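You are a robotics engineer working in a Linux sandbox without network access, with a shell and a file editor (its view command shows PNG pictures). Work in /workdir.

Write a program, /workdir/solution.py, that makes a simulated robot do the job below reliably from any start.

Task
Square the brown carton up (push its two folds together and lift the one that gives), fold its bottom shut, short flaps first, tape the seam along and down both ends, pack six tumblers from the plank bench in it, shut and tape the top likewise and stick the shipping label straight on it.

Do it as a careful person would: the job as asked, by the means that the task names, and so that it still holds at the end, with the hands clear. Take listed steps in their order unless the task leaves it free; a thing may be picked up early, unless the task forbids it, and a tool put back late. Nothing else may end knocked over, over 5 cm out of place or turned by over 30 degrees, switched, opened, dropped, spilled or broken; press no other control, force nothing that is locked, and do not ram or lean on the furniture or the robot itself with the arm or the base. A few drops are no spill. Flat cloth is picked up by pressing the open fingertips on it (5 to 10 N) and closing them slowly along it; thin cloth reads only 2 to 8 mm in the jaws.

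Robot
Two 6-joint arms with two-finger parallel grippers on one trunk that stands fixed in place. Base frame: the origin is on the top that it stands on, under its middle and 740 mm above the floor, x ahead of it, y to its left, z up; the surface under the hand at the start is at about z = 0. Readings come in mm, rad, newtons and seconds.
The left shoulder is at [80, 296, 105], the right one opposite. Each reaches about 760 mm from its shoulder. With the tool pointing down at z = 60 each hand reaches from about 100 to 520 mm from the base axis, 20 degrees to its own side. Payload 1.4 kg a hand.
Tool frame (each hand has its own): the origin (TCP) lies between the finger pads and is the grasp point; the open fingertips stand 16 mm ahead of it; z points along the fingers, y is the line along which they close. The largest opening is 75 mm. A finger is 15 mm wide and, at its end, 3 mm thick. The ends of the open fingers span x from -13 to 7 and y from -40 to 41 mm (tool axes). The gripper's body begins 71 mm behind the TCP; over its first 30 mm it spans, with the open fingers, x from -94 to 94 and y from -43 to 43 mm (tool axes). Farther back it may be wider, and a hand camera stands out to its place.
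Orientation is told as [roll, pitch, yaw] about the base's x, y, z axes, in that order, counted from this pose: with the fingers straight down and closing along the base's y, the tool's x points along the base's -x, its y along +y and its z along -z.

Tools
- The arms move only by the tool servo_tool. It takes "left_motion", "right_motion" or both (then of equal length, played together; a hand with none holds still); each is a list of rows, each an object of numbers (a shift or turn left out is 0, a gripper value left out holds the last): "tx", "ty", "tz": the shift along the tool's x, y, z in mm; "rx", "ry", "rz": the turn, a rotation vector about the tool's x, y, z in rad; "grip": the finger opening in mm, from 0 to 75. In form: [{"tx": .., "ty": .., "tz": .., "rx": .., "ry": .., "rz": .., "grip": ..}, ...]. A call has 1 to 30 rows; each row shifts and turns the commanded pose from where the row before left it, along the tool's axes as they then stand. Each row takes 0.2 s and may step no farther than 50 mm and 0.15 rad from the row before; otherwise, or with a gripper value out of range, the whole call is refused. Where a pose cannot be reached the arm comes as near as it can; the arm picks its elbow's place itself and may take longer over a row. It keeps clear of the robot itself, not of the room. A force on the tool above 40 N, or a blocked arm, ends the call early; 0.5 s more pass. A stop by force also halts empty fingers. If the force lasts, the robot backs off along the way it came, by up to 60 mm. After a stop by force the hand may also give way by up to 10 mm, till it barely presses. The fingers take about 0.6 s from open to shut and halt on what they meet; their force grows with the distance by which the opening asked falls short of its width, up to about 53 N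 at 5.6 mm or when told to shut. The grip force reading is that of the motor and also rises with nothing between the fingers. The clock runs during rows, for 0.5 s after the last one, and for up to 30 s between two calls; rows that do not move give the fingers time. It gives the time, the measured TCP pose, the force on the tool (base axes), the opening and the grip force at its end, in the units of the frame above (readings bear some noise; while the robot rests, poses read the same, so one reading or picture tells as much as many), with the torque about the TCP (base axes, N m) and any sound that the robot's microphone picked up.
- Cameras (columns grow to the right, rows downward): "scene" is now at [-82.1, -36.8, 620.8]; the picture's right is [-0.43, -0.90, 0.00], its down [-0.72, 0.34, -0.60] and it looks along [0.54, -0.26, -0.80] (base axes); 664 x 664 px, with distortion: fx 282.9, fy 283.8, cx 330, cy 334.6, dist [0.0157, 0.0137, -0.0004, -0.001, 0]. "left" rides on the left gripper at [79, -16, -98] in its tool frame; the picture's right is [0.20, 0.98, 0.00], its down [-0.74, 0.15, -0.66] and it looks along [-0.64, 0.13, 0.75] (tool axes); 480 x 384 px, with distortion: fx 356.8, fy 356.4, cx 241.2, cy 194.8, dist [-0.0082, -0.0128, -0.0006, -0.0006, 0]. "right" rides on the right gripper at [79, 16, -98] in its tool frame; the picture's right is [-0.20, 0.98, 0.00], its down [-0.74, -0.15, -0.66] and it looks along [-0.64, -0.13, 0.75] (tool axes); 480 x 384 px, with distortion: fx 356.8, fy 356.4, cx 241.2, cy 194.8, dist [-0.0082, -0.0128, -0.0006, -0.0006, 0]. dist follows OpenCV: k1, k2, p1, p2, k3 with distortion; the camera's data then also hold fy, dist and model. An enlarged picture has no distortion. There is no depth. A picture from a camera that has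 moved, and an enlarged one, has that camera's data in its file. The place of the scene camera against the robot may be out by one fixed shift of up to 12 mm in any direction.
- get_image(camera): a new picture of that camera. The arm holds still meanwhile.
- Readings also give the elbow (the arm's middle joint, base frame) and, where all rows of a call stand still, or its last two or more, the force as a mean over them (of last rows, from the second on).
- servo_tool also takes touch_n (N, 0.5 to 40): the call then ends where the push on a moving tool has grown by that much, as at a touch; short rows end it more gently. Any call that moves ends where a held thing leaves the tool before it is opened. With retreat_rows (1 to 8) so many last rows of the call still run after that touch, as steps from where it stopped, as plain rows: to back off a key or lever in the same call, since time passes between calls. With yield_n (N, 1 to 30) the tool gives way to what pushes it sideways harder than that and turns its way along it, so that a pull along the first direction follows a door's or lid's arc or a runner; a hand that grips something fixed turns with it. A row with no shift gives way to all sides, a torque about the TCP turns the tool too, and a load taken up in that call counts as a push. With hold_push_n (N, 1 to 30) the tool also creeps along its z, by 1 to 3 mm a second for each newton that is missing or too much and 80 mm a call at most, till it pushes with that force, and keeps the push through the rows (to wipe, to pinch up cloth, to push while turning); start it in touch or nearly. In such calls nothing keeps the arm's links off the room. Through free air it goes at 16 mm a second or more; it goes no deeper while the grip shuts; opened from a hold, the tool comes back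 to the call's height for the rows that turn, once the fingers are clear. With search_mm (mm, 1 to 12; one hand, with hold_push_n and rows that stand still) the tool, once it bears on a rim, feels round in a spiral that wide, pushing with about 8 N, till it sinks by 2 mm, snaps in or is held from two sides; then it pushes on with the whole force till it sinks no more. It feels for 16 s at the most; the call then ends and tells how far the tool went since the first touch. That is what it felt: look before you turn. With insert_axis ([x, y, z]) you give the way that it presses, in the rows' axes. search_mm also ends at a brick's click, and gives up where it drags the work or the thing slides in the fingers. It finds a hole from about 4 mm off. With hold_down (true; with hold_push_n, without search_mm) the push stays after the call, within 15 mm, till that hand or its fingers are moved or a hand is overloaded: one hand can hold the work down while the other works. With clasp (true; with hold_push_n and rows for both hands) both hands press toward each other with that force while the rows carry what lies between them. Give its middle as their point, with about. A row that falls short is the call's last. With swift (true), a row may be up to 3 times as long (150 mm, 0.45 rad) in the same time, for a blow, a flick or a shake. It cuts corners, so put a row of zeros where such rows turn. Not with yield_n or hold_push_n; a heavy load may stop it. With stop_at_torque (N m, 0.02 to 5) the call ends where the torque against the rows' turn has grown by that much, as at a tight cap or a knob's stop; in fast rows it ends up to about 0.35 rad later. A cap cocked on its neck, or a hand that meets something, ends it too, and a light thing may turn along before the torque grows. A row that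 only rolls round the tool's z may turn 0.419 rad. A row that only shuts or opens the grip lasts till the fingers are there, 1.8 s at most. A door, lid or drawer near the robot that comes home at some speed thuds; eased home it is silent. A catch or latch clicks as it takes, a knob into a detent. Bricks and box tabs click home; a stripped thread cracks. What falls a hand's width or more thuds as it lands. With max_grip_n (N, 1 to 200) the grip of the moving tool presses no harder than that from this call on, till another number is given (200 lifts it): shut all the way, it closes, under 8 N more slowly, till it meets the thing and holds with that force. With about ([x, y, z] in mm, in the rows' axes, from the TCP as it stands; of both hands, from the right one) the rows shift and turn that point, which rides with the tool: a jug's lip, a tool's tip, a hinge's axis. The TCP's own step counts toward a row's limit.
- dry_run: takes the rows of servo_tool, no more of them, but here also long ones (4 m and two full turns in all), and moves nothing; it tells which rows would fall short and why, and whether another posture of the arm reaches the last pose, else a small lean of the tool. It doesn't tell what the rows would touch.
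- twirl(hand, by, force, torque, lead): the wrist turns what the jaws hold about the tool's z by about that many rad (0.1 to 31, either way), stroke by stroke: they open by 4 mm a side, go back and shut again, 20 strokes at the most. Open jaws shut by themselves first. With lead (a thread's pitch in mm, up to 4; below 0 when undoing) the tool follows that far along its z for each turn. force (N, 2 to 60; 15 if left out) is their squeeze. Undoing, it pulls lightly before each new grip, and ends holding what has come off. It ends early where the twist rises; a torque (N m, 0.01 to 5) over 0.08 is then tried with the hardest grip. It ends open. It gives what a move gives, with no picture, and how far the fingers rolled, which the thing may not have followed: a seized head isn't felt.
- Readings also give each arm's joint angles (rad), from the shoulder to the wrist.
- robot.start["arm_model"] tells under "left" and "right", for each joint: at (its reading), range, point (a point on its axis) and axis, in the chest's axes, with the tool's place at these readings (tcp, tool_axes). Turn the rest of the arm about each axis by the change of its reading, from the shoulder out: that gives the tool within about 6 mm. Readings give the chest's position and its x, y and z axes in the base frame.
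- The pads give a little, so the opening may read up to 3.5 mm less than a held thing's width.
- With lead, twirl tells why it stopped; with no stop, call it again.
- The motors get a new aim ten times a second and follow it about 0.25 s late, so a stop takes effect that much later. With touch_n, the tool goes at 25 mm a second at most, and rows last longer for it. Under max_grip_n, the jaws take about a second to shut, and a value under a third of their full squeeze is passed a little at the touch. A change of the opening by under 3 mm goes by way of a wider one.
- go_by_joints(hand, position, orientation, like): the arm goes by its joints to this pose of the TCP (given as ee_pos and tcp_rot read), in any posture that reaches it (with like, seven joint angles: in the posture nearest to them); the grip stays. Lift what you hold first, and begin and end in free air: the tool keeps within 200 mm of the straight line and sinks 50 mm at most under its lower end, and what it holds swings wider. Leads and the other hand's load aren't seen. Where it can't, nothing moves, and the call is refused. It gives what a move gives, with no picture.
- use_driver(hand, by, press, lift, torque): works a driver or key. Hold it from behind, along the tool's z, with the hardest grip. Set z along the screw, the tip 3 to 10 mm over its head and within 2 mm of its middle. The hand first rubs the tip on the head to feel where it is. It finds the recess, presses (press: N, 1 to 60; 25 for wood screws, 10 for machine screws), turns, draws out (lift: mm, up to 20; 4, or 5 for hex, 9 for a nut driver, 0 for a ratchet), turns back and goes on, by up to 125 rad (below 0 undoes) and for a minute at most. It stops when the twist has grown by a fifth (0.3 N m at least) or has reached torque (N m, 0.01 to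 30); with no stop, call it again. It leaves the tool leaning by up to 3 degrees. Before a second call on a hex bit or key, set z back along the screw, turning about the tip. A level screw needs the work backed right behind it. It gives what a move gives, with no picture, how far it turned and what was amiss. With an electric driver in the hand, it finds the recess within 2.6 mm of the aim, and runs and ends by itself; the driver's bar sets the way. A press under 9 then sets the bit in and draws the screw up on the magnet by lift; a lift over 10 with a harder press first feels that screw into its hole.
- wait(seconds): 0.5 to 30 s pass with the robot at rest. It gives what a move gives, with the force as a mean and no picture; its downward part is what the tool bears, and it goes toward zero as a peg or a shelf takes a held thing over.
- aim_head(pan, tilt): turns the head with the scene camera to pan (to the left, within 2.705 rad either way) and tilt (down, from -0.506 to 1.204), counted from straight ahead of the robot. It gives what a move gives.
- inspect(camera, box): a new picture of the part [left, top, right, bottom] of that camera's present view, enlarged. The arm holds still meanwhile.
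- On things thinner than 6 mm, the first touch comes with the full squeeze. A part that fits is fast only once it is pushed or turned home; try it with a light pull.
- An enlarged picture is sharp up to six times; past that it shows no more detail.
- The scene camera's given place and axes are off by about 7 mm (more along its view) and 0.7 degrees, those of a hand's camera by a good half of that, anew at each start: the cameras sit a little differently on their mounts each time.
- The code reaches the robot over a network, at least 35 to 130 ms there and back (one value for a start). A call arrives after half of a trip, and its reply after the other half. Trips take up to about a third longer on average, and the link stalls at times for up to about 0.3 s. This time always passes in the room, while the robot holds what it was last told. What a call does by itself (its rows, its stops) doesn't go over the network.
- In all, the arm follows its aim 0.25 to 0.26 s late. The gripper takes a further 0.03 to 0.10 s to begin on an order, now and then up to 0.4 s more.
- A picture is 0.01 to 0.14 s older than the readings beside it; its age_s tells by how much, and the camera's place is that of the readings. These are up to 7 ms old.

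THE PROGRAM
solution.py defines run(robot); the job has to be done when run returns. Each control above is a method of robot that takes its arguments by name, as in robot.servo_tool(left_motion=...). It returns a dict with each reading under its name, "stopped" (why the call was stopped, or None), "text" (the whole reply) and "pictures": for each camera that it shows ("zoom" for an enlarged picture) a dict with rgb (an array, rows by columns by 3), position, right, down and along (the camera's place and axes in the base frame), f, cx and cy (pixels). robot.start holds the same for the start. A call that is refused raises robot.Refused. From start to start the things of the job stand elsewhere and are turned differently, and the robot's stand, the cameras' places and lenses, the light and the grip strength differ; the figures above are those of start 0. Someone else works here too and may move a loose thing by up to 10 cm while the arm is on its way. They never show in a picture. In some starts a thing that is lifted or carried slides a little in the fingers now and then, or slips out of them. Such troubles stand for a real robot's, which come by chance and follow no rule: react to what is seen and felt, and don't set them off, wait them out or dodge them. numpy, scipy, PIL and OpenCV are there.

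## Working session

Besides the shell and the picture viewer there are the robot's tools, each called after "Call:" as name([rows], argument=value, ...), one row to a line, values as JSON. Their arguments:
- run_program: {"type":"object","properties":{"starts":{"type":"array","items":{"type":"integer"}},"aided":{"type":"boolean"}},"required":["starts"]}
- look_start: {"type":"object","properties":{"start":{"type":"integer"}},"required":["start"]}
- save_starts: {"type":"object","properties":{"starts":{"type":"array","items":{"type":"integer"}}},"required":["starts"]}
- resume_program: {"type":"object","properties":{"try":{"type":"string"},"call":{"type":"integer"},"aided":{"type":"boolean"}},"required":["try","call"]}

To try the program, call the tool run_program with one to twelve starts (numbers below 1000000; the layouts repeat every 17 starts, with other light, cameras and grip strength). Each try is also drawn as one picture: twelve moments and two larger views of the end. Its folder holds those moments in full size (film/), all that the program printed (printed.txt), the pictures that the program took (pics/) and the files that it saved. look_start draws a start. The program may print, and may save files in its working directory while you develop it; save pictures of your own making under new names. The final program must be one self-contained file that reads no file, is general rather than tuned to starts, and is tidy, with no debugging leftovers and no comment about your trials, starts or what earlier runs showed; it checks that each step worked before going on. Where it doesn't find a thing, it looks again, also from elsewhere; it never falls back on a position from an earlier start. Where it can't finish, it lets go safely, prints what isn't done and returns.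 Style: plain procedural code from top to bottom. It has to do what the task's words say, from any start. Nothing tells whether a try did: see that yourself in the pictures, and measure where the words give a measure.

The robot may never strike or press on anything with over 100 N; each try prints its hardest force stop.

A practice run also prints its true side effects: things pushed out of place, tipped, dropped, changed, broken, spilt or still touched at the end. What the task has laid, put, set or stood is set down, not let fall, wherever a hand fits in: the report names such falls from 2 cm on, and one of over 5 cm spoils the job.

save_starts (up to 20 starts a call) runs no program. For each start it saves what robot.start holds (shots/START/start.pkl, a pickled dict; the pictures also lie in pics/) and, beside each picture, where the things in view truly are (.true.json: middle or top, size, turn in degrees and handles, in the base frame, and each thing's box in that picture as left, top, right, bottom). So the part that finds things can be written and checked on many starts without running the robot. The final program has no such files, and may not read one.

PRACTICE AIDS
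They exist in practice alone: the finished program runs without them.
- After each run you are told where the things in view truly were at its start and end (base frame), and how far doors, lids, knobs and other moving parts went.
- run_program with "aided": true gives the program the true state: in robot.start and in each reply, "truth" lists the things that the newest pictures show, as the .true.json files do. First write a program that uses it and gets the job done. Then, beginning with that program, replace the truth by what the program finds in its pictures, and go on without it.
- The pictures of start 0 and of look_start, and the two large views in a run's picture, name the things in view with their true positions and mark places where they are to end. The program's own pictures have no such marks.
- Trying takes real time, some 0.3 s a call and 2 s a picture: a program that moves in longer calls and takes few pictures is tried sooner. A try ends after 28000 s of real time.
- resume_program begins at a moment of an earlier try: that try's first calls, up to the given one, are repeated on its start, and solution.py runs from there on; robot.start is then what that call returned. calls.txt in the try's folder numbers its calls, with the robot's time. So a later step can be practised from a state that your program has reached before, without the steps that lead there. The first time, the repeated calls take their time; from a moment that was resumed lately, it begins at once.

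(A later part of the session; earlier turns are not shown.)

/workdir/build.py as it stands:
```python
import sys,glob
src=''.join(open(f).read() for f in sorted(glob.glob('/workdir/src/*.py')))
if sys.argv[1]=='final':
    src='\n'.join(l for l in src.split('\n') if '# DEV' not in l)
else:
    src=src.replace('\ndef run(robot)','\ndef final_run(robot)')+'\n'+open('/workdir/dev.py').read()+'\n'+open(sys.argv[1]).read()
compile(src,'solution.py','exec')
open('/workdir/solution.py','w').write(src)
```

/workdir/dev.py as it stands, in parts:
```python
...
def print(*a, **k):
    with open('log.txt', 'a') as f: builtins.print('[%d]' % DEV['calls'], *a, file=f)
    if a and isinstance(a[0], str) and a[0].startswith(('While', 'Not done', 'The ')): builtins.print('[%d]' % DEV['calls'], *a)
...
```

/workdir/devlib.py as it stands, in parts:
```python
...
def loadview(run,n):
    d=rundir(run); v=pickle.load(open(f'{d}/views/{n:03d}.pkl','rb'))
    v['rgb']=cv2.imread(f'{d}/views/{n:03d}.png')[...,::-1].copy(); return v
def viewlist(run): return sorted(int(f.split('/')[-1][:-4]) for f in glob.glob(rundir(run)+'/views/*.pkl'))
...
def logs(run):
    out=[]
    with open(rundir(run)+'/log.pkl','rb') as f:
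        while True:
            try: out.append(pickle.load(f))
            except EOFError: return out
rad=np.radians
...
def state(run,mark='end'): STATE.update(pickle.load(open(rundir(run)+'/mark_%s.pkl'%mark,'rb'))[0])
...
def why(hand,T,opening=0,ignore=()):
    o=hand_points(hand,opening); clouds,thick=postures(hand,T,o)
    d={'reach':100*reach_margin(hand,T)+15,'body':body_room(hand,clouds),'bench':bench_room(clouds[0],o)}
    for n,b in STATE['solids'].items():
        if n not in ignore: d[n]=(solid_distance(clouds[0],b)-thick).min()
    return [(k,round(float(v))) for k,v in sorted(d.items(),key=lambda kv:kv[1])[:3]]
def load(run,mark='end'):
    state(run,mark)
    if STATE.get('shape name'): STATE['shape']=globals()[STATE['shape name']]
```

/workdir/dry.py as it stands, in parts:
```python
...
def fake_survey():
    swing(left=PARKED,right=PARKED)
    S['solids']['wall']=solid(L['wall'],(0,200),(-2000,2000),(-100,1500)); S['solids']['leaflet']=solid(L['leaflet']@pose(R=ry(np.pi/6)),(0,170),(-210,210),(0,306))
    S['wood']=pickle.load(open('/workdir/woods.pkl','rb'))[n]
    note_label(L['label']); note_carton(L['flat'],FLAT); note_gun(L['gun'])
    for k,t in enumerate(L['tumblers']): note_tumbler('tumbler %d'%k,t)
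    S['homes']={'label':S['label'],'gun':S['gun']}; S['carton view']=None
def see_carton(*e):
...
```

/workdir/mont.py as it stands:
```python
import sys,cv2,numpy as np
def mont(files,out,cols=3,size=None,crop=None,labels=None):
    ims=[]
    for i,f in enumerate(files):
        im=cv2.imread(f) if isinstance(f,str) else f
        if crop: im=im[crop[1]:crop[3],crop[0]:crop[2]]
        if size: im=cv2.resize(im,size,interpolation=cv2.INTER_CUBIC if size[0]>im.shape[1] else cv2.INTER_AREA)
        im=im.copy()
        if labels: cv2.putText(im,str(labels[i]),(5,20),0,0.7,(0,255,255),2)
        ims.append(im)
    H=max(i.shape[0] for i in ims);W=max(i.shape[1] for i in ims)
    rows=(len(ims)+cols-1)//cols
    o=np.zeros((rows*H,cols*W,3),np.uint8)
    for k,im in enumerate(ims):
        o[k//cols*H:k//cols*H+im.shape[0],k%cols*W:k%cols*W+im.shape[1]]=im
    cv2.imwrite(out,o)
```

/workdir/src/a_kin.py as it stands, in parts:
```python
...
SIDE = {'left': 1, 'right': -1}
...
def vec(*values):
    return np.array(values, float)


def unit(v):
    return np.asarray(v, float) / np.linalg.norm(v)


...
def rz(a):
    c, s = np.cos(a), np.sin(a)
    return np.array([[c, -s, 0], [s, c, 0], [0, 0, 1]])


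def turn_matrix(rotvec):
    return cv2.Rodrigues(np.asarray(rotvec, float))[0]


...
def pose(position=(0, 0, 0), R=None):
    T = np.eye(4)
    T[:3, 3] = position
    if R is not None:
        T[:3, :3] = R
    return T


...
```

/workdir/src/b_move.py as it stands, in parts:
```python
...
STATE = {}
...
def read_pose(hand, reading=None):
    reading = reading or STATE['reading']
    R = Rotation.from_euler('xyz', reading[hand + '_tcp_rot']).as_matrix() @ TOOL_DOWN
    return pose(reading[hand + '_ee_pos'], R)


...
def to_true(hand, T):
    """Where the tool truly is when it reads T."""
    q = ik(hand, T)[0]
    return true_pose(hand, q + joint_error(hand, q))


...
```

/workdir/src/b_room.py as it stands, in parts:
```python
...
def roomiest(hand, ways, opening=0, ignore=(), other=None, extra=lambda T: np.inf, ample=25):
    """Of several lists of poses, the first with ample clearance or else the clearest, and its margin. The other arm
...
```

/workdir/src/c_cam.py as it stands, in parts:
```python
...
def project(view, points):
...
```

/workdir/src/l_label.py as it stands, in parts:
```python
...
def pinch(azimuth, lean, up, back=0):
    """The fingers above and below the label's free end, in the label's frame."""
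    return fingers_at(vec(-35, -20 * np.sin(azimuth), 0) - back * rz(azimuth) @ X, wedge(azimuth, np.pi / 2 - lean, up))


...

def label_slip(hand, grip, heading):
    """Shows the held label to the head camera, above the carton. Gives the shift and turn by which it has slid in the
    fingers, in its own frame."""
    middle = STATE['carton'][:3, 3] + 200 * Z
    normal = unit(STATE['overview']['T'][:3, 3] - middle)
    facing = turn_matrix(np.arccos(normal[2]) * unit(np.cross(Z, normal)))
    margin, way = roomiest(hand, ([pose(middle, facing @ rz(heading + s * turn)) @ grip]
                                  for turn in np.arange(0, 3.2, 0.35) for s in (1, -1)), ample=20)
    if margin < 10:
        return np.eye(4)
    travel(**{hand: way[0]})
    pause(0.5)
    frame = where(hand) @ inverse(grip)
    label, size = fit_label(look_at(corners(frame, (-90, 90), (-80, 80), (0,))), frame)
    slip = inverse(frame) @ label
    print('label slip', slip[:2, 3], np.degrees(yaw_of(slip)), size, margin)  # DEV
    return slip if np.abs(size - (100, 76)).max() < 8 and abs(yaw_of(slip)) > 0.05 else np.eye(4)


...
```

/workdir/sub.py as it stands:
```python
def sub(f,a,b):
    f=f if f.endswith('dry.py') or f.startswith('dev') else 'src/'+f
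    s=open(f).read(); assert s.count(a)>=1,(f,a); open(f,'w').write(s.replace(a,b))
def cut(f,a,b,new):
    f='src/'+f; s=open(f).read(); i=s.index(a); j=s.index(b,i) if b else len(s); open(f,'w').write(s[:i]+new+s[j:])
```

```bash
cd /workdir; cat src/k_tape.py; awk -F'[][]' '$2>=243 && $2<=310' runs/099_start43/log.txt | cut -c1-200
```

```text
# ---------------------------------------------------------------- taping

PALM, PALM_PUSH = vec(7, 0, 10), 13.0
GUN_GRIP = pose((25, 0, -2), np.diag([1.0, -1, -1]) @ ry(0.17))
GUN_OUTLINE = np.vstack([ring_of(radius, centre + z * Z, count) for z in (-26, 26)
                         for centre, radius, count in ((ROLL, ROLL_RADIUS, 10), (ROLLER, 12, 4), (vec(219, -9, 0), 3, 1))]
                        + [(u, 0, z) for u in (-64, 0) for z in (-16, 16)])
GUN_PARTS, GUN_OPENING, GUN_WEIGHT, GUN_BALANCE = ('gun', 'handle'), 48, 3.6, vec(105, 10, 0)


def gun_grasp_room(gun):
    grasp = gun @ GUN_GRIP
    return roomiest('right', [[grasp, raised('right', grasp, 100)]], GUN_OPENING, GUN_PARTS)[0]


def confirm_gun():
    """Finds the gun's handle in the right hand's camera, close to where it was."""
    gun = STATE['gun']
    seen, _ = fit_gun(view := look('right'), gun)
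    values, inside = sample(view, apply(seen, level_grid(-50, 45, -5, 5, 4, 14)), red_parts(view).astype(np.float32))
    red = values[inside].mean() if inside.any() else 0
    offset = apply(inverse(gun) @ seen, GUN_GRIP[:3, 3]) - GUN_GRIP[:3, 3]
    print('confirm gun', round(red, 2), offset.round(1), np.degrees(apart(seen, gun)[1]).round(1))  # DEV
    if red < 0.5 or np.linalg.norm(offset) > 14 or apart(seen, gun)[1] > 0.1:
        raise Trouble('the tape gun has been moved')
    return shifted(gun, gun[:3, :3] @ offset)


def gun_dragged(gun, spot, shift):
    """Where the gun ends when one spot of it is taken along by that shift: it swings till its friction trails."""
    friction = GUN_BALANCE + 17 * X * (shift @ rz(bearing(gun[:3, 3]))[:, 0] < 0)
    for _ in range(10):
        swung = 1.4e-4 * np.cross(gun[:3, :3] @ (spot - friction), shift / 10)[2]
        gun = shifted(gun @ pose(spot, rz(swung)) @ pose(-spot), shift / 10)
    return gun


def tip_drag(spots):
    """Poses for the shut fingertips on these spots, as steep as the reach allows: their pads grip only when steep."""
    way = []
    for spot in spots:
        poses = (fingers_at(spot, leaning(bearing(spot), tilt), DRAG_TIP) for tilt in np.arange(0.3, 0.76, 0.05))
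        way.append(next((T for T in poses if reach_margin('right', T) > 0.07 and true_joints('right', T)[2] > 0.7), None))
        if way[-1] is None:
            return None
    return [raised('right', way[0], 50), *way, raised('right', way[-1], 50)], 0, DRAG_TIP


def edge_drag(spots):
    """Poses for the hand on its side, which reaches farther: the upper finger's pad on these spots near the edge of the
    gun's roll, the lower finger before the roll."""
    point = vec(1.5, 25, 16)
    way = [fingers_at(spot, leaning(bearing(spot), 0.92) @ rz(np.pi / 2), point) for spot in spots]
    if all(reach_margin('right', T) > 0.025 for T in way):
        return [shifted(way[0], rz(bearing(spots[0])) @ (-22, 0, 25)), *way, shifted(way[-1], rz(bearing(spots[-1])) @ (-25, 0, 30))], 50, point
    return None


def slide_gun(way, opening, point):
    """Presses a point of the hand on the gun and takes it along, in one go that begins and ends with a light touch."""
    travel({'right': opening}, right=way[0])
    move(step=10, right=[between(way[1], way[0], 0.3), pushing('right', way[1], -3 * Z, point)])
    level = np.clip(apply(where('right'), point)[2] - apply(way[1], point)[2], -10, 10) * Z
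    stretch = [shifted(T, level) for T in way[1:-1] + way[-2:-1]]
    pull = BENCH_FRICTION * (8 + GUN_WEIGHT) * unit(apply(stretch[-1], point) - apply(stretch[0], point))
    forces = [-8 * Z] + [pull - 8 * Z] * len(stretch) + [-3 * Z]
    move(step=30, right=[pushing('right', T, force, point) for T, force in zip([stretch[0], *stretch, stretch[-1]], forces)])
    print('   slid', level[2].round(), (apply(where('right'), point) - apply(stretch[-1], point)).round())  # DEV
    move(step=15, right=[between(way[-2], way[-1], 0.25), way[-1]])


def drag_gun(goal):
    """Slides the gun a stretch toward the goal, pressing on that spot of its roll which lets it swing the right way.
    Tells whether there was a way to get it closer."""
    def miss(T):
        return np.linalg.norm(apply(T, GUN_BALANCE) - apply(goal, GUN_BALANCE)) + 150 * apart(T, goal)[1]

    gun, options = STATE['gun'], []
    outward = rz(bearing(apply(gun, ROLL)) - yaw_of(gun))
    holds = [(tip_drag, off, (np.linalg.norm(off - 6 * X) / 15) ** 4) for off in patch(-30, 30, -30, 30, 6) if off @ off < 900]
    holds += [(edge_drag, vec(-inside, side, 0), inside + abs(side) / 2) for inside in (26, 31, 36, 41) for side in range(-20, 16, 5)]
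    for length, (poses, off, risk) in itertools.product((160, 130, 100, 70, 40), holds):
        spot = ROLL + outward @ off + 26 * Z
        shift = apply(goal, spot) - apply(gun, spot)
        shift *= min(1, length / np.linalg.norm(shift))
        end = gun_dragged(gun, spot, shift)
        if miss(end) < miss(gun) - 12 and (poses is tip_drag or length <= 130):
            options.append((miss(end) + risk, poses, np.linspace(apply(gun, spot), apply(end, spot), 2 + int(np.linalg.norm(shift) / 25)), end))
    boxes = [box for name, box in STATE['solids'].items() if name not in GUN_PARTS]
    for _, poses, spots, end in sorted(options, key=lambda option: option[0]):
        plan = poses(spots)
        if (plan and roomiest('right', [plan[0]], plan[1], GUN_PARTS)[0] > 2
                and sweep_room(frames_along([gun, end], 60), GUN_OUTLINE, boxes) > 10):
            print('drag gun', poses.__name__, (outward.T @ (apply(inverse(gun), spots[0]) - ROLL)).round(), (spots[-1] - spots[0]).round(), end[:2, 3].round(), np.degrees(yaw_of(end)).round())  # DEV
            slide_gun(*plan)
            note_gun(end)
            see_gun()
            return True
    return False


def gun_berth():
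    """The nearest place where the hand can grip the gun from above, and to which it has a free way."""
    def on_bench(T):
        grid, free = STATE['wood']
        return apart(T, STATE['homes']['gun'])[0] < 45 or free.ravel()[np.linalg.norm(grid - apply(T, 60 * X), axis=2).argmin()] > 60

    gun = STATE['gun']
    if gun_grasp_room(gun) > 17:
        return gun
    boxes = [box for name, box in STATE['solids'].items() if name not in GUN_PARTS] + WORK_ZONE
    goals = (shifted(gun, shift) @ place(0, 0, turn) for turn in (0, -15, 15, -30, 30) for shift in patch(-480, 60, -150, 480, 30))
    goals = sorted((T for T in goals if 165 < base_distance('right', T[:3, 3]) < 410), key=lambda T: np.dot(apart(T, gun), (1, 150)))
    return next((T for T in goals if on_bench(T) and sweep_room(frames_along([gun, T], 60), GUN_OUTLINE, boxes) > 20
                 and gun_grasp_room(T) > 22), gun)


def gun_lane():
    """The part of the bench that the gun will be slid over, once the carton and the tumblers are gone from it."""
    solids = STATE['solids']
    STATE['solids'] = {name: box for name, box in solids.items() if name != 'carton' and name not in STATE['tumblers']}
    berth = gun_berth()
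    STATE['solids'] = solids
    return [solid(T, (-64, 250), (-50, 100), (0, 100)) for T in frames_along([STATE['gun'], berth], 60) if berth is not STATE['gun']]


def draw_gun_near():
    """Slides the gun over the bench till the hand can grip it from above."""
    for _ in range(8):
        berth = gun_berth()
        print('gun goal', berth[:2, 3], np.degrees(yaw_of(berth)))  # DEV
        if berth is STATE['gun'] or not drag_gun(berth):
            break
    if gun_grasp_room(STATE['gun']) < 3:
        raise Trouble('the tape gun cannot be brought within reach')


def note_gun_grip(grip):
    STATE['gun grip'] = grip
    STATE['held']['right'] = apply(inverse(grip), GUN_OUTLINE)
    STATE['load']['right'] = (GUN_WEIGHT, apply(inverse(grip), GUN_BALANCE))


def take_gun():
    see_gun()
    draw_gun_near()
    travel({'right': GUN_OPENING}, right=raised('right', STATE['gun'] @ GUN_GRIP, 80))
    gun = confirm_gun()
    grasp = gun @ GUN_GRIP
    move(step=15, right=shifted(grasp, 30 * Z))
    steer('right', grasp, within=2.5)
    if not 17 < set_grip('right', 0, max_grip_n=200) < 27:
        set_grip('right', GUN_OPENING)
        raise Trouble('the fingers have missed the tape gun')
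    held = inverse(gun) @ where('right')
    STATE['holding']['right'] = ('gun', gun, None)
    note_gun_grip(pose((held[0, 3], 0, held[2, 3]), np.diag([1.0, -1, -1]) @ ry(np.arcsin(held[0, 2]))))
    for part in GUN_PARTS:
        del STATE['solids'][part]
    move(step=15, right=[shifted(grasp, 30 * Z), raised('right', grasp, 100)])


def put_gun_down():
    gun = STATE['holding']['right'][1]
    spot = gun @ STATE['gun grip']
    travel(right=raised('right', spot, 100))
    move(step=15, right=shifted(spot, 25 * Z))
    lead = steer('right', shifted(spot, 10 * Z), within=3)
    move(step=5, right=shifted(spot, lead - 4 * Z))
    STATE['load']['right'] = (0, None)
    move(step=5, right=shifted(spot, lead))
    let_go('right', GUN_OPENING)
    note_gun(gun)
    move(step=20, right=[shifted(spot, 30 * Z), raised('right', spot, 80)])


def tape_end_in(view, gun):
    """How far along and across the gun the tape round its roller lies from where it should, and how surely."""
    sight = apply(inverse(gun), view['T'][:3, 3]) - ROLLER
    rim = ROLLER + 12 * unit(np.cross(Z, sight)) * np.sign(-sight[1])
    grid = level_grid(-60, 45, -70, 70, 0.5) @ rx(np.pi / 2).T
    shares = cv2.morphologyEx(tape_shares(view, apply(gun, rim + grid)), cv2.MORPH_OPEN, np.ones((5, 41)))
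    shares = cv2.morphologyEx(shares, cv2.MORPH_CLOSE, np.ones((45, 1)))  # bridges the gloss on the roller
    tape = np.zeros((121, 129), np.float32)
    tape[36:], tape[60:, 16:-16], tape[36:60, 16:-16] = -1, 1, -1
    scores = cv2.filter2D(shares - 0.5, -1, tape / np.abs(tape).sum())
    return grid[scores > scores.max() - 0.005].mean(0), scores.max()


def let_gun_hang():
    """Eases the grip till the gun's weight has drawn it straight. The hand leans by the angle that friction still holds."""
    upright = aim('right')
    move(right=upright @ pose(R=ry(-0.45)))
    for force in (28, 18, 12):
        set_grip('right', 0, max_grip_n=force)
        pause(1)
    set_grip('right', 0, max_grip_n=200)
    move(right=upright)


def true_up_gun():
    """Sees how the upright gun has slid and swung in the fingers, and allows for it."""
    grip = STATE['gun grip']
    for tried in range(3):
        if tried:
            let_gun_hang()
        gun = where('right') @ inverse(grip)
        (along, _, sideways), score = tape_end_in(look_at(corners(gun, (170, 290), (-44,), (-70, 70))), gun)
        print('gun along, sideways', along.round(1), sideways.round(1), score.round(2))  # DEV
        if score > 0.25 and abs(sideways) < 35:
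            note_gun_grip(pose(grip[:3, 3] - along * X, ry(sideways / 190) @ grip[:3, :3]))
            if abs(along) < 30:
                return
            break
    raise Trouble('the tape gun is not in the hand as it should be')


def gun_pose(carton, along, z, slope):
    """The gun with its roller that far along the seam toward the robot, its handle raised by slope (degrees)."""
    c, s = np.cos(np.radians(slope)), np.sin(np.radians(slope))
    return carton @ fingers_at((-along, 0, z), np.array([[c, s, 0], [0, 0, -1], [-s, c, 0]]), ROLLER) @ STATE['gun grip']


def palm_spot(top, spots, opening):
    """The roomiest of these (x, y, lean, yaw) for laying the left hand's fingers on the carton, straight edges down."""
    ways = ([STATE['carton'] @ on_wall(vec(x, y, top + 4), rz(yaw) @ -Y, 0 * Z, lean)] for x, y, lean, yaw in spots)
    margin, way = roomiest('left', ways, opening, ['carton'], extra=lambda T: pushing_room('left', T, -PALM_PUSH * Z, opening))
    print('palm', margin)  # DEV
    return way[0]


def hold_flaps_shut(top):
    """Lays the open left fingers across the seam, and gives that pose. The near finger comes down last, since its tip
    would butt against the edge of the right flap."""
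    def press(down, z, back, roll):
        T = shifted(across, z * Z + back * sideways) @ pose(far_tip, rz(-roll)) @ pose(-far_tip)
        return pushing('left', T, -down * Z, PALM)

    forward, sideways, far_tip = STATE['carton'][:3, 0], STATE['carton'][:3, 1], vec(7, 25, 16)
    for y in (-22, -31, -16):
        across = palm_spot(top, [(-44, y, 0.1 if top > 130 else 0.17, -0.4)], 50)
        travel({'left': 50}, left=press(0, 75, 0, 0.3))
        confirm_carton()
        move(step=10, left=[press(*station) for station in (
            (1, 45, 0, 0.3), (1, 22, 7, 0.3), (1, 10, 9, 0.3), (4, 0, 9, 0.3), (7, 0, 9, 0.25), (7, 0, 9, 0))])
        print('   palm at', tip_in(STATE['carton'], 'left').round() - top * Z)  # DEV
        lean_on('left', 2 * forward - PALM_PUSH * Z, PALM)
        print('   palm at', tip_in(STATE['carton'], 'left').round() - top * Z)  # DEV
        if apply(where('left'), TIP)[2] < top + 12:
            return shifted(across, 9 * sideways)
        move(step=12, left=[where('left'), press(0, 75, 0, 0.3)])
    raise Trouble('the flaps do not go down under the hand')


def tape_seam(shut, depth):
    """The left hand holds the flaps shut; the gun rolls up the far end, along the seam and down the near end, that deep
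    on both. Tells whether it laid one unbroken strip and cut it off."""
    top, forward, sideways = shut['height'] + 47.5, STATE['carton'][:3, 0], STATE['carton'][:3, 1]
    offset = np.zeros(3)

    def roller():
        return apply(inverse(STATE['gun grip']), ROLLER)

    def reached():
        return tip_in(STATE['carton'], 'right', roller()) - top * Z

    def roll(*stations):
        """Each station: along, height over the top, slope, and the pushes toward the robot and down."""
        carton = STATE['carton'] @ pose(offset)
        move(step=7, turn=0.06, right=[pushing('right', gun_pose(carton, along, top + z, slope), -onward * forward - down * Z, roller())
                                       for along, z, slope, onward, down in stations])
        offset[1] = np.clip(offset[1] - 0.6 * reached()[1], -15, 15)
        print('   roll', stations[-1], reached().round(), offset.round(), STATE['reading'].get('heard') or '')  # DEV
        return str(STATE['reading'].get('heard'))

    def roll_on_top(along, slope):
        heard = roll((along, 12, slope, 1, 5.3))
        if along + reached()[0] > 22:
            roll((-reached()[0], 45, slope, 0, 0), (-200, 45, 88, 0, 0))  # tears the tape off while the carton is held
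            raise Trouble('the roller is caught')
        offset[0] = np.clip(offset[0] - 0.5 * (along + reached()[0]), -12, 12)
        offset[2] = np.clip(reached()[2] - 12, -12, 12)
        return heard

    def press(down, z=0):
        return pushing('left', shifted(beside, z * Z), -down * Z)

    across = hold_flaps_shut(top)
    view, bare = carton_view(STATE['carton'], shut, 20), shut | {'taped': False}
    carton, support, skew = fit_skewed(view, bare, fit_carton(view, bare, STATE['carton'], 16, 0.08)[0])
    DEV_CARTON(carton, [support, skew])  # DEV
    if support < 0.55:
        raise Trouble('the carton does not stand shut under the hand')
    note_carton(carton, STATE['shape'], skew)
    STATE['solids']['carton'] = solid(carton, (-105, 105), (-75, 75), (0, top))
    beside = palm_spot(top, [(10, 55, lean, yaw) for yaw in (-0.5, -0.7, -0.3) for lean in (0.5, 0.65)], 10)
    travel(right=gun_pose(carton, -130, top + 40, 88))
    true_up_gun()
    for push in (5.5, 7.5, None):
        if push is None:
            roll((-130, 40, 88, 0, 0))
            raise Trouble('the tape does not take on the far end')
        roll((-130, -depth, 88, 0, 0))
        heard = roll((-116, -depth, 88, 0, 0), (-116, -depth, 88, 1.5, -0.5), (-116, -depth, 88, 3, -1), (-116, -depth, 88, push, -1))
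        heard += roll((-116, -25, 88, push, -0.5))
        middle = roll((-116, -4, 88, push, -0.5))
        if 'rip' in heard + middle:
            break
        roll((-130, -4, 88, 0, 0))
    middle += roll((-116, -4, 88, 1.5, 0))
    offset[0] = np.clip(reached()[0] - 114, -6, 6)
    middle += roll((-116, 8, 88, 1.5, -1))
    for hop in (20, 28, 36):
        middle += roll((-112, hop, 88, 0.5, -1), (-94, hop, 88, 0, 0))
        if reached()[0] < 102:
            break
    middle += roll((-94, 12, 88, 0.5, 3)) + roll_on_top(-88, 88) + roll_on_top(-48, 88)
    snap()  # DEV
    move(step=12, left=[pushing('left', across, -2 * Z, PALM), shifted(across, 20 * Z - 9 * sideways)])
    move(step=12, grips={'left': 10}, left=[press(0, 25), press(4), press(7)])
    lean_on('left', -PALM_PUSH * Z)
    for station in ((-10, 70), (35, 55), (70, 42), (92, 35)):
        middle += roll_on_top(*station)
    middle += roll((102, 12, 30, 1, 4.5), (112, 12, 30, 1, 1), (128, 8, 30, 0, 0))
    offset[[0, 2]] = 0, offset[2] / 2
    middle += roll((128, -15, 30, 0, 0))
    lean_on('left', -2 * forward - PALM_PUSH * Z)
    middle += roll((116, -15, 30, -3, 0.5), (116, -15, 30, -6, 0.7), (116, -27, 30, -6, 0.7))
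    roll((116, -depth, 30, -6, 0.7))
    snap()  # DEV
    down = reached()[2] < 14 - depth
    cut = any('snap' in roll((116, -depth, slope, -4, 0)) for slope in (42, 52, 62))
    roll((135, -depth, 50, 0, 0), (145, 30, 55, 0, 0))
    move(step=15, left=[press(2), press(0, 60)])
    return down and cut and 'rip' in middle and 'snap' not in middle


def tape_shows():
    """Whether the last picture of the carton shows tape all along the seam and down the near end."""
    top = STATE['shape']['height'] + 48
    lines = ([(x, y, top) for x in range(-96, 97, 6) for y in (-12, 12)], [(-104, y, top - z) for z in range(6, 33, 4) for y in (-12, 12)])
    shares = [tape_shares(STATE['carton view'], apply(STATE['carton'], [line])).mean() for line in lines]
    print('tape shows', shares)  # DEV
    return shares[0] > 0.9 and shares[1] > 0.8
[243] gun [ 105.13 -456.33] -2.7 0.49 [ 196. -443.] []
[243] gun goal [ 105.13 -456.33] -2.6863330802778727
[245] confirm gun 1.0 [-4.6  0.9  0. ] 0.9
[250]    STOP ['stopped in row 8 (right hand): the held thing left the tool; the commanded pose is now the measured one']
[250] While taping the bottom: a move ended early: stopped in row 8 (right hand): the held thing left the tool; the commanded pose is now the measured one
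[250]  ['tape_bottom', 'tape_shut', 'take_gun', 'move', 'play']
[250] MARK trouble1 clock 411.4 real 592 cpu 31
[252]        C=([176,32,117.0],-168,90) Fb=52 I=([191,-38,156.0],-168,None) K=93 Kb=52 R=87 Rb=90 Rt=0
[259]    carton [187. -38.] 11.9 [ 0.8   0.86 -2.5 ]
[259]        C=([176,32,117.0],-168,90) Fb=52 I=([191,-38,156.0],-168,None) K=93 Kb=52 Lb=90 Rb=90
[261] flap 2 53 0.92
[261] flap 3 56 0.94
[261] flaps [90, 90, 53, 56]
[263] gun [ 102.03 -456.05] -2.5 0.47 [ 193. -442.] []
[263] gun goal [ 102.03 -456.05] -2.547623671656096
[265] confirm gun 1.0 [-4.6  1.1  0. ] 1.0
[269]    STOP ['stopped in row 8 (right hand): the held thing left the tool; the commanded pose is now the measured one']
[269] While taping the bottom: a move ended early: stopped in row 8 (right hand): the held thing left the tool; the commanded pose is now the measured one
[269]  ['tape_bottom', 'tape_shut', 'take_gun', 'move', 'play']
[269] MARK trouble2 clock 437.8 real 628 cpu 33
[271]        C=([176,32,117.0],-168,90) Fb=52 I=([191,-38,156.0],-168,None) K=93 Kb=52 R=87 Rb=90 Rt=0
[277]    carton [187. -38.] 11.6 [ 0.8   0.86 -2.5 ]
[277]        C=([176,32,117.0],-168,90) Fb=52 I=([191,-38,156.0],-168,None) K=93 Kb=52 Lb=90 Rb=90
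[279] flap 2 53 0.92
[279] flap 3 56 0.93
[279] flaps [90, 90, 53, 56]
[281] gun [ 100.59 -455.71] -2.6 0.49 [ 191. -442.] []
[281] gun goal [ 100.59 -455.71] -2.586317119260534
[283] confirm gun 1.0 [-4.9  1.4  0. ] 1.1
[287] palm 25
[289] confirm 0.87 0.87 0
[290]    palm at [-43.  -13.    2.5]
[291]    palm at [-41.  -12.   -5.5]
[292]    carton [187. -38.] 12.1 [ 0.9 -2.5]
[292]        C=([176,30,116.0],-168,90) Fb=90 I=([191,-40,156.0],-168,None) K=93 Kb=90 Lb=90 R=87 Rb=90
[292] palm 25
[295] gun along, sideways -0.7 -4.2 0.49
[296]    roll (-130, -52, 88, 0, 0) [126.  -3. -54.] [0. 2. 0.] 
[297]    roll (-116, -52, 88, 5.5, -1) [108.   2. -51.] [0. 0. 0.] 
[298]    roll (-116, -25, 88, 5.5, -0.5) [108.  -0. -29.] [0. 0. 0.] rip
[299]    roll (-116, -4, 88, 5.5, -0.5) [108.  -1.  -8.] [0. 1. 0.] rip
[300]    roll (-116, -4, 88, 1.5, 0) [113.  -1.  -9.] [0. 1. 0.] 
[301]    roll (-116, 8, 88, 1.5, -1) [102.   2.  11.] [-1.  0.  0.] 
[302]    roll (-94, 20, 88, 0, 0) [90. -1. 16.] [-1.  1.  0.] 
[303]    roll (-94, 12, 88, 0.5, 3) [84. -0. 11.] [-1.  1.  0.] rip
[304]    roll (-88, 12, 88, 1, 5.3) [76.  1. 11.] [-1.  1.  0.] 
[305]    roll (-48, 12, 88, 1, 5.3) [40.  0. 11.] [ 5.  0. -1.] rip
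[306]        C=([176,30,116.0],-168,90) Fb=90 I=([191,-40,156.0],-168,None) K=93 Kb=90 Lb=90 R=87 Rb=90
[310]    roll (-10, 12, 70, 1, 5.3) [15.  2. 11.] [ 9. -1. -1.] rip, rip
```

```bash
cd /workdir; sed -i "s/^    S\['homes'\]=/    S['overview']={'T':pose((-82,-37,620))}; S['homes']=/" dry.py; cat > t3.py <<'EOF'
from devlib import *
import re
for d in sorted(glob.glob('runs/099_*')+glob.glob('runs/096_*')):
    t=open(d+'/log.txt').read(); r=d[5:]; state(r)
    L={c:rd for c,_,rd in logs(r)}
    out=[]
    for n,off in re.findall(r'\[(\d+)\] confirm gun \S+ \[(.*?)\]',t):
        cs=[c for c in sorted(L) if c>int(n) and L[c]['right_finger_gap']<30][:2]
        if len(cs)<2: continue
        a,b=L[cs[0]],L[cs[1]]
        out.append('off %s z %.1f gap %.1f>%.1f F %.0f'%(off.split()[0],to_true('right',read_pose('right',a))[2,3],a['right_finger_gap'],b['right_finger_gap'],a['right_grip_force']))
    print(r,' | '.join(out),re.findall(r'gun along, sideways (\S+ \S+)',t))
EOF
python3 t3.py; python3 - <<'EOF'
from devlib import *
r='099_start43'; print([c for c in viewlist(r) if 240<c<290])
ims=[]
for n in (251,270):
    v=loadview(r,n); c=project(v,vec(170,-450,50)).astype(int); x0=min(c[0]-100,464); ims.append(cv2.resize(v['rgb'][c[1]-100:c[1]+100,x0:x0+200,::-1],(600,600),interpolation=cv2.INTER_CUBIC))
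ims.append(cv2.resize(loadview(r,245)['rgb'][...,::-1],(750,600)))
cv2.imwrite('v/a.png',np.hstack(ims))
EOF
```

```text
096_start36 off -2.2 z 27.9 gap 21.9>21.9 F 58 | off -0.9 z 26.0 gap 21.6>21.6 F 57 ['-1.7 0.2', '-2.0 -1.2']
096_start39 off 1.7 z 25.1 gap 21.7>21.7 F 60 | off 1.7 z 26.1 gap 22.0>22.0 F 60 ['-1.2 -1.7', '0.2 -2.2']
096_start43 off -3.2 z 25.8 gap 21.5>21.5 F 54 ['-7.2 0.2']
096_start47 off 7. z 26.4 gap 21.9>21.9 F 55 | off 6. z 24.2 gap 21.6>21.6 F 55 ['-3.8 -13.8', '-1.8 -13.5']
096_start48 off 2.2 z 25.6 gap 21.6>21.6 F 58 | off 2.4 z 25.5 gap 22.0>22.0 F 58 ['-4.0 -6.8', '-4.2 -7.2']
096_start49 off 7.9 z 24.6 gap 21.6>21.6 F 57 | off 7.2 z 25.1 gap 21.8>21.8 F 58 ['-0.9 -16.6', '-1.4 -7.2']
096_start50 off 4.5 z 25.9 gap 22.0>22.0 F 57 | off 3.6 z 26.7 gap 21.7>21.7 F 57 ['-0.8 -9.5', '-1.2 -7.2']
096_start61 off -1. z 26.2 gap 22.0>21.9 F 58 | off -2. z 26.3 gap 21.7>21.7 F 58 ['3.0 -2.5', '5.5 -2.8']
099_start1  []
099_start43 off -4.6 z 26.7 gap 21.9>0.1 F 54 | off -4.6 z 27.5 gap 22.0>0.0 F 54 | off -4.9 z 27.3 gap 21.7>21.7 F 54 | off -4.4 z 25.8 gap 21.8>21.8 F 54 ['-0.7 -4.2', '-1.8 -4.0']
099_start50 off 4.2 z 28.8 gap 21.7>21.7 F 57 | off 4.3 z 24.5 gap 21.7>21.7 F 57 ['-2.5 -8.5', '-0.2 -7.0']
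099_start51 off 6.4 z 23.7 gap 22.0>22.0 F 53 | off 6.9 z 25.2 gap 21.9>21.9 F 53 ['-5.0 -7.8', '-3.5 -7.2']
099_start53 off -4. z 26.1 gap 21.6>21.6 F 58 | off -3.4 z 27.4 gap 21.7>21.7 F 57 ['3.2 -3.2', '4.8 -3.8']
099_start54 off 2. z 28.7 gap 21.6>21.6 F 57 | off 1.8 z 25.9 gap 21.9>21.9 F 57 ['-2.4 -3.3', '1.8 -15.0']
099_start55 off 1.6 z 24.3 gap 21.8>21.8 F 58 | off 1.1 z 24.9 gap 21.8>21.8 F 58 ['-1.0 -3.8', '2.5 -2.8']
099_start57 off 3.6 z 24.4 gap 21.7>21.7 F 60 | off 3. z 25.5 gap 21.9>21.9 F 60 ['-4.0 -7.2', '-3.2 -6.5']
099_start58 off 2.1 z 23.9 gap 21.8>21.8 F 55 | off 2.2 z 24.5 gap 21.7>21.7 F 55 ['1.5 -3.2', '1.2 -2.5']
099_start60 off -1.5 z 26.9 gap 21.8>21.8 F 54 | off -1.8 z 26.4 gap 21.8>21.8 F 53 ['-1.2 -2.8', '-2.8 -3.8']
099_start63 off 1.6 z 29.9 gap 22.1>22.1 F 51 | off 1.5 z 25.7 gap 21.6>21.6 F 52 ['-3.5 -9.2', '-2.2 -9.0']
099_start78 off -0.2 z 25.6 gap 21.8>21.8 F 58 | off -1. z 27.4 gap 22.0>22.0 F 58 ['0.2 -1.8', '2.8 -1.0']
[242, 243, 245, 251, 252, 259, 260, 261, 262, 263, 265, 270, 271, 277, 278, 279, 280, 281, 283, 289]
```

View /workdir/v/a.png

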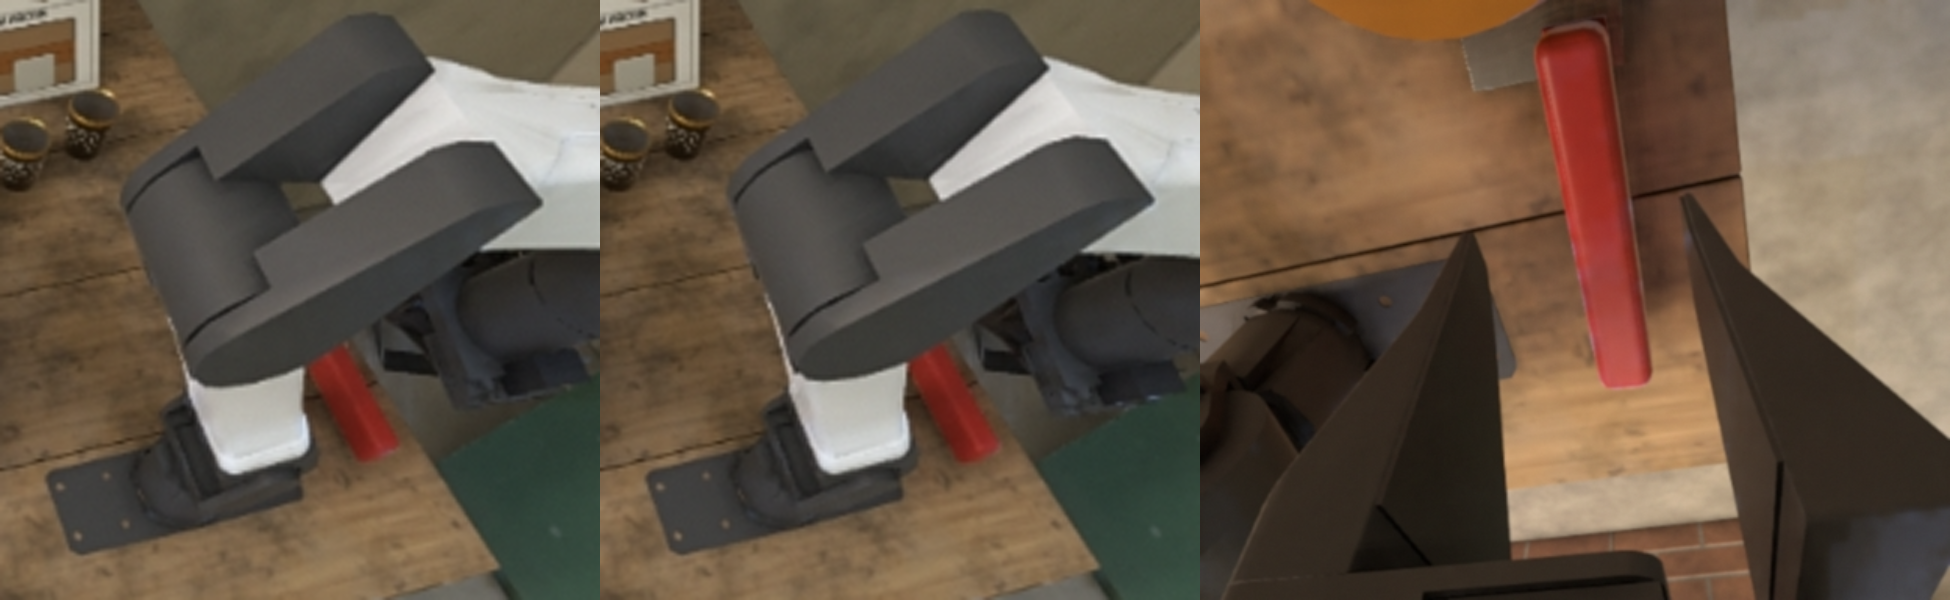

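```bash
cd /workdir; HIDE='^(   |relocate|drag|gun|flap|confirm|tape|carry|clasp|palm|route|long|turn|berth|slide)' ./dd 201 202 203 210 | grep -v "^== [a-z_]* cpu [0-9]* sim [0-9]* $" | tail -40; cat e.py; python3 build.py e.py; rm -f /tmp/mc/*; (./mc $(for k in 2 3 4; do for n in 00 01 02 03 04 06 07 09 10 12 14 16; do echo $k$n; done; done) > /dev/null 2>&1 &)
```

```text
##### 201
== fold_bottom_short_flaps cpu 0 sim 17 travel.l.carton=1 travel.r.carton=3
== fold_bottom_long_flaps cpu 0 sim 32 travel.r.carton=-9
== fold_top_short_flaps cpu 0 sim 44 travel.r.body=-5 crease_top_short_flaps.r.body=-10
== fold_top cpu 1 sim 57 hold_top_short_flaps.r.body=1 travel.r.body=2
== tape_top cpu 1 sim 135 roll_on_top.r.body=-5
label plan 14 [190.66 -50.04] 11 left 25.0 -1
label slip [0. 0.] 0.0 [100.  76.] 20
label [ -0. -26.] 180.0 [100.  76.]
== stick_label cpu 0 sim 73 lay_label.l.feeder=-26
##### 202
== fold_bottom_short_flaps cpu 0 sim 17 travel.l.carton=1 travel.r.carton=3
== tape_top cpu 1 sim 145 lean_on.l.body=2
label plan 14 [185.47 -42.95] 12 right 50.0 1
label slip [0. 0.] -0.0 [100.  76.] 20
label [  0. -26.] -0.0 [100.  76.]
== stick_label cpu 0 sim 72 lay_label.r.feeder=-33
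##### 203
== make_room cpu 1 sim 103 grip_tumbler.r.label=3
== fold_bottom_short_flaps cpu 0 sim 17 travel.l.carton=2 travel.r.carton=1
== fold_bottom_long_flaps cpu 0 sim 32 travel.r.carton=-9
== tape_bottom cpu 2 sim 146 roll_on_top.r.body=-2
== fold_top_short_flaps cpu 0 sim 45 travel.r.body=1 crease_top_short_flaps.r.body=-2
== fold_top cpu 1 sim 57 hold_top_short_flaps.r.body=0 travel.r.body=1
label plan 11 [187.12 -50.25] 11 left -75.0 1
label [ -0. -26.] 0.0 [100.  76.]
== stick_label cpu 0 sim 67 lay_label.l.feeder=-36
##### 210
== fold_bottom_short_flaps cpu 0 sim 17 travel.l.carton=2 travel.r.carton=1
== fold_bottom_long_flaps cpu 0 sim 32 travel.r.carton=-9
== turn_upright cpu 0 sim 37 roll_over.r.feeder=0 roll_over.r.label=2
== tape_top cpu 1 sim 120 roll_on_top.r.body=1
label plan 14 [208.05 -38.23] 5 right 50.0 1
label slip [0. 0.] 0.0 [100.  76.] 20
label [  0. -26.] 0.0 [100.  76.]
== stick_label cpu 0 sim 71 lay_label.r.feeder=-33
def experiment(robot):
    DEV['halt']=4
    if abs(robot.start['right_ee_pos'][0]-pickle.load(open('/workdir/shots/1/start.pkl','rb'))['right_ee_pos'][0])<0.3 and abs(robot.start['left_ee_pos'][1]-pickle.load(open('/workdir/shots/1/start.pkl','rb'))['left_ee_pos'][1])<0.3:
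        global true_up_gun
        real=true_up_gun
        def true_up_gun():
            T=aim('right'); say('provoked swing')
            travel(right=raised('right',pose((330,-330,150),leaning(0,0)@rz(0)),130))
            set_grip('right',0,max_grip_n=8); pause(1.5); set_grip('right',0,max_grip_n=200)
            travel(right=shifted(T,60*Z)); move(right=T); real()
    job()
```

```bash
cd /workdir; python3 - <<'EOF'
from sub import sub, cut
cut('l_label.py','def label_slip','    if margin < 10:','''def facing_head(middle, heading):
    """A plane through that point which faces the head camera."""
    normal = unit(STATE['overview']['T'][:3, 3] - middle)
    return pose(middle, turn_matrix(np.arccos(normal[2]) * unit(np.cross(Z, normal))) @ rz(heading))


def label_slip(hand, grip, heading):
    """Shows the held label to the head camera, above the carton. Gives the shift and turn by which it has slid in the
    fingers, in its own frame."""
    middles = STATE['carton'][:3, 3] + [(0, 0, 200), (0, 0, 260), (50, -70 * SIDE[hand], 230)]
    margin, way = roomiest(hand, ([facing_head(middle, heading + s * turn) @ grip]
                                  for turn in np.arange(0, 3.2, 0.35) for s in (1, -1) for middle in middles), ample=20)
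''')
EOF
HIDE='^(   |relocate|drag|gun|flap|confirm|tape|carry|clasp|palm|route|long|turn|berth|slide|==)' ./dd 203 206; python3 build.py e.py
```

```text
##### 203
label plan 11 [187.12 -50.25] 11 left -75.0 1
label [ -0. -26.] 0.0 [100.  76.]
##### 206
label plan 14 [182.53 -31.8 ] 13 right 25.0 -1
label [ -0. -26.] -0.0 [100.  76.]
```

```bash
cd /workdir; cat > t3.py <<'EOF'
from devlib import *
load('099_start53','end')
for hand,az,up in (('right',25,-1),('left',-75,1),('right',50,1),('right',-50,1),('left',-50,1)):
  grip=pinch(rad(az),0,up)
  for m in [(0, 0, 200), (0, 0, 260), (50, -70 * SIDE[hand], 230),(-40,0,300),(0, 100 * SIDE[hand], 230)]:
    print(hand,az,up,m,[ '%s%d'%(w[0][0][0],w[0][1]) for w in (why(hand,facing_head(STATE['carton'][:3,3]+m,t)@grip) for t in rad(np.arange(-180,180,20)))])
EOF
python3 t3.py | tr -d "',"; grep -n "Q_LOW\|Q_HIGH" src/a_kin.py | head -3
```

```text
right 25 -1 (0 0 200) [r-118 r-172 r-215 r-199 r-137 r-124 r-139 r-133 r-137 r-139 r-126 b-18 b-16 r-78 r-5 r-32 r-57 r-90]
right 25 -1 (0 0 260) [r-188 r-271 r-296 r-259 r-162 r-110 r-138 r-143 r-137 r-118 r-68 r-2 r1 r-74 r-22 r-51 r-81 r-119]
right 25 -1 (50 70 230) [r-372 r-496 r-556 r-542 r-452 r-293 r-97 r-113 r-109 r-97 r-83 r-53 r12 r-26 r-6 r-32 r-94 r-198]
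right 25 -1 (-40 0 300) [r-193 r-273 r-298 r-262 r-169 r-105 r-132 r-139 r-135 r-114 r-54 r-12 r2 r-72 r-32 r-62 r-93 r-128]
right 25 -1 (0 -100 230) [r-119 r-144 r-137 r-129 r-123 r-117 r-111 r-105 r-99 r-86 r-48 r-69 r-59 r-49 r-51 r-60 r-76 r-96]
left -75 1 (0 0 200) [r-397 r-329 r-204 r-111 r-61 r-23 r-30 r-37 r6 r-28 r-82 r-108 r-129 r-136 r-111 r-202 r-332 r-399]
left -75 1 (0 0 260) [r-481 r-430 r-316 r-153 r-91 r-41 r-34 r-46 r-2 r-2 r-49 r-92 r-116 r-123 r-96 r-213 r-370 r-461]
left -75 1 (50 -70 230) [r-754 r-672 r-519 r-315 r-88 r-28 r-40 r-31 r3 r-40 r-67 r-80 r-90 r-90 r-256 r-499 r-669 r-755]
left -75 1 (-40 0 300) [r-500 r-447 r-331 r-168 r-105 r-48 r-64 r-26 r1 r-6 r-32 r-86 r-113 r-118 r-95 r-246 r-397 r-484]
left -75 1 (0 100 230) [r-149 r-159 r-138 r-107 r-78 r-55 r-37 r-15 r-43 b-12 r-31 r-143 r-140 r-135 r-137 r-144 r-145 r-138]
right 50 1 (0 0 200) [r-199 r-170 r-138 r-131 r-110 r-101 r-99 r-108 r-125 b-17 r6 b19 b29 r-8 r-43 r-86 r-105 r-173]
right 50 1 (0 0 260) [r-278 r-228 r-143 r-142 r-124 r-116 r-117 r-133 r-100 r7 r28 r41 r35 r-26 r-69 r-102 r-202 r-269]
right 50 1 (50 70 230) [r-535 r-503 r-403 r-244 r-126 r-140 r-143 r-129 r-103 r-60 r1 c49 r30 r-1 r-75 r-232 r-391 r-496]
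right 50 1 (-40 0 300) [r-285 r-236 r-135 r-123 r-133 r-124 r-124 r-137 r-88 r22 r37 r51 r37 r-31 r-78 r-109 r-211 r-276]
right 50 1 (0 -100 230) [r-113 r-107 r-100 r-93 r-86 r-77 r-68 r-56 b-57 r-102 r-71 b-43 r-37 r-47 r-63 r-82 r-103 r-116]
right -50 1 (0 0 200) [r-10 r-50 r-93 r-154 r-214 r-218 r-166 r-135 r-115 r-98 r-88 r-84 r-92 r-86 b-17 r13 r36 r32]
right -50 1 (0 0 260) [r-29 r-88 r-158 r-259 r-305 r-291 r-217 r-145 r-129 r-111 r-104 r-104 r-121 r-54 r14 r35 r37 r35]
right -50 1 (50 70 230) [r-10 r-127 r-319 r-463 r-545 r-556 r-495 r-368 r-188 r-143 r-124 r-130 r-138 r-106 r-47 r9 r52 r30]
right -50 1 (-40 0 300) [r-32 r-92 r-168 r-268 r-314 r-300 r-227 r-138 r-141 r-121 r-113 r-112 r-127 r-63 r20 r49 r44 r37]
right -50 1 (0 -100 230) [r-46 r-65 r-89 r-116 r-124 r-109 r-100 r-91 r-83 r-74 r-64 r-53 b-58 r-74 r-118 r-72 r-32 r-33]
left -50 1 (0 0 200) [r-330 r-199 r-108 r-56 r-16 r-48 r-21 r7 r-45 r-93 r-120 r-139 r-141 r-119 r-229 r-353 r-413 r-404]
left -50 1 (0 0 260) [r-433 r-312 r-143 r-83 r-34 r-50 r-31 r1 r-5 r-64 r-105 r-125 r-129 r-104 r-244 r-394 r-479 r-491]
left -50 1 (50 -70 230) [r-671 r-511 r-301 r-85 r-18 r-63 r-17 r2 r-49 r-74 r-88 r-98 r-79 r-300 r-533 r-693 r-771 r-762]
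left -50 1 (-40 0 300) [r-450 r-327 r-159 r-95 r-39 r-84 r-16 r2 r-10 r-46 r-100 r-122 r-122 r-102 r-276 r-421 r-502 r-511]
left -50 1 (0 100 230) [r-142 r-134 r-104 r-74 r-52 r-33 r-9 r-27 b-15 r-83 r-144 r-130 r-129 r-134 r-142 r-139 r-143 r-153]
16:Q_LOW = np.array([-2.583, -1.536, 0.035, -1.536, 0.035, -2.059])
17:Q_HIGH = np.array([3.019, 2.059, 3.054, 1.536, 3.107, 2.059])
148:    return q, min((q - Q_LOW).min(), (Q_HIGH - q).min(), 4 * (1 - c))
```

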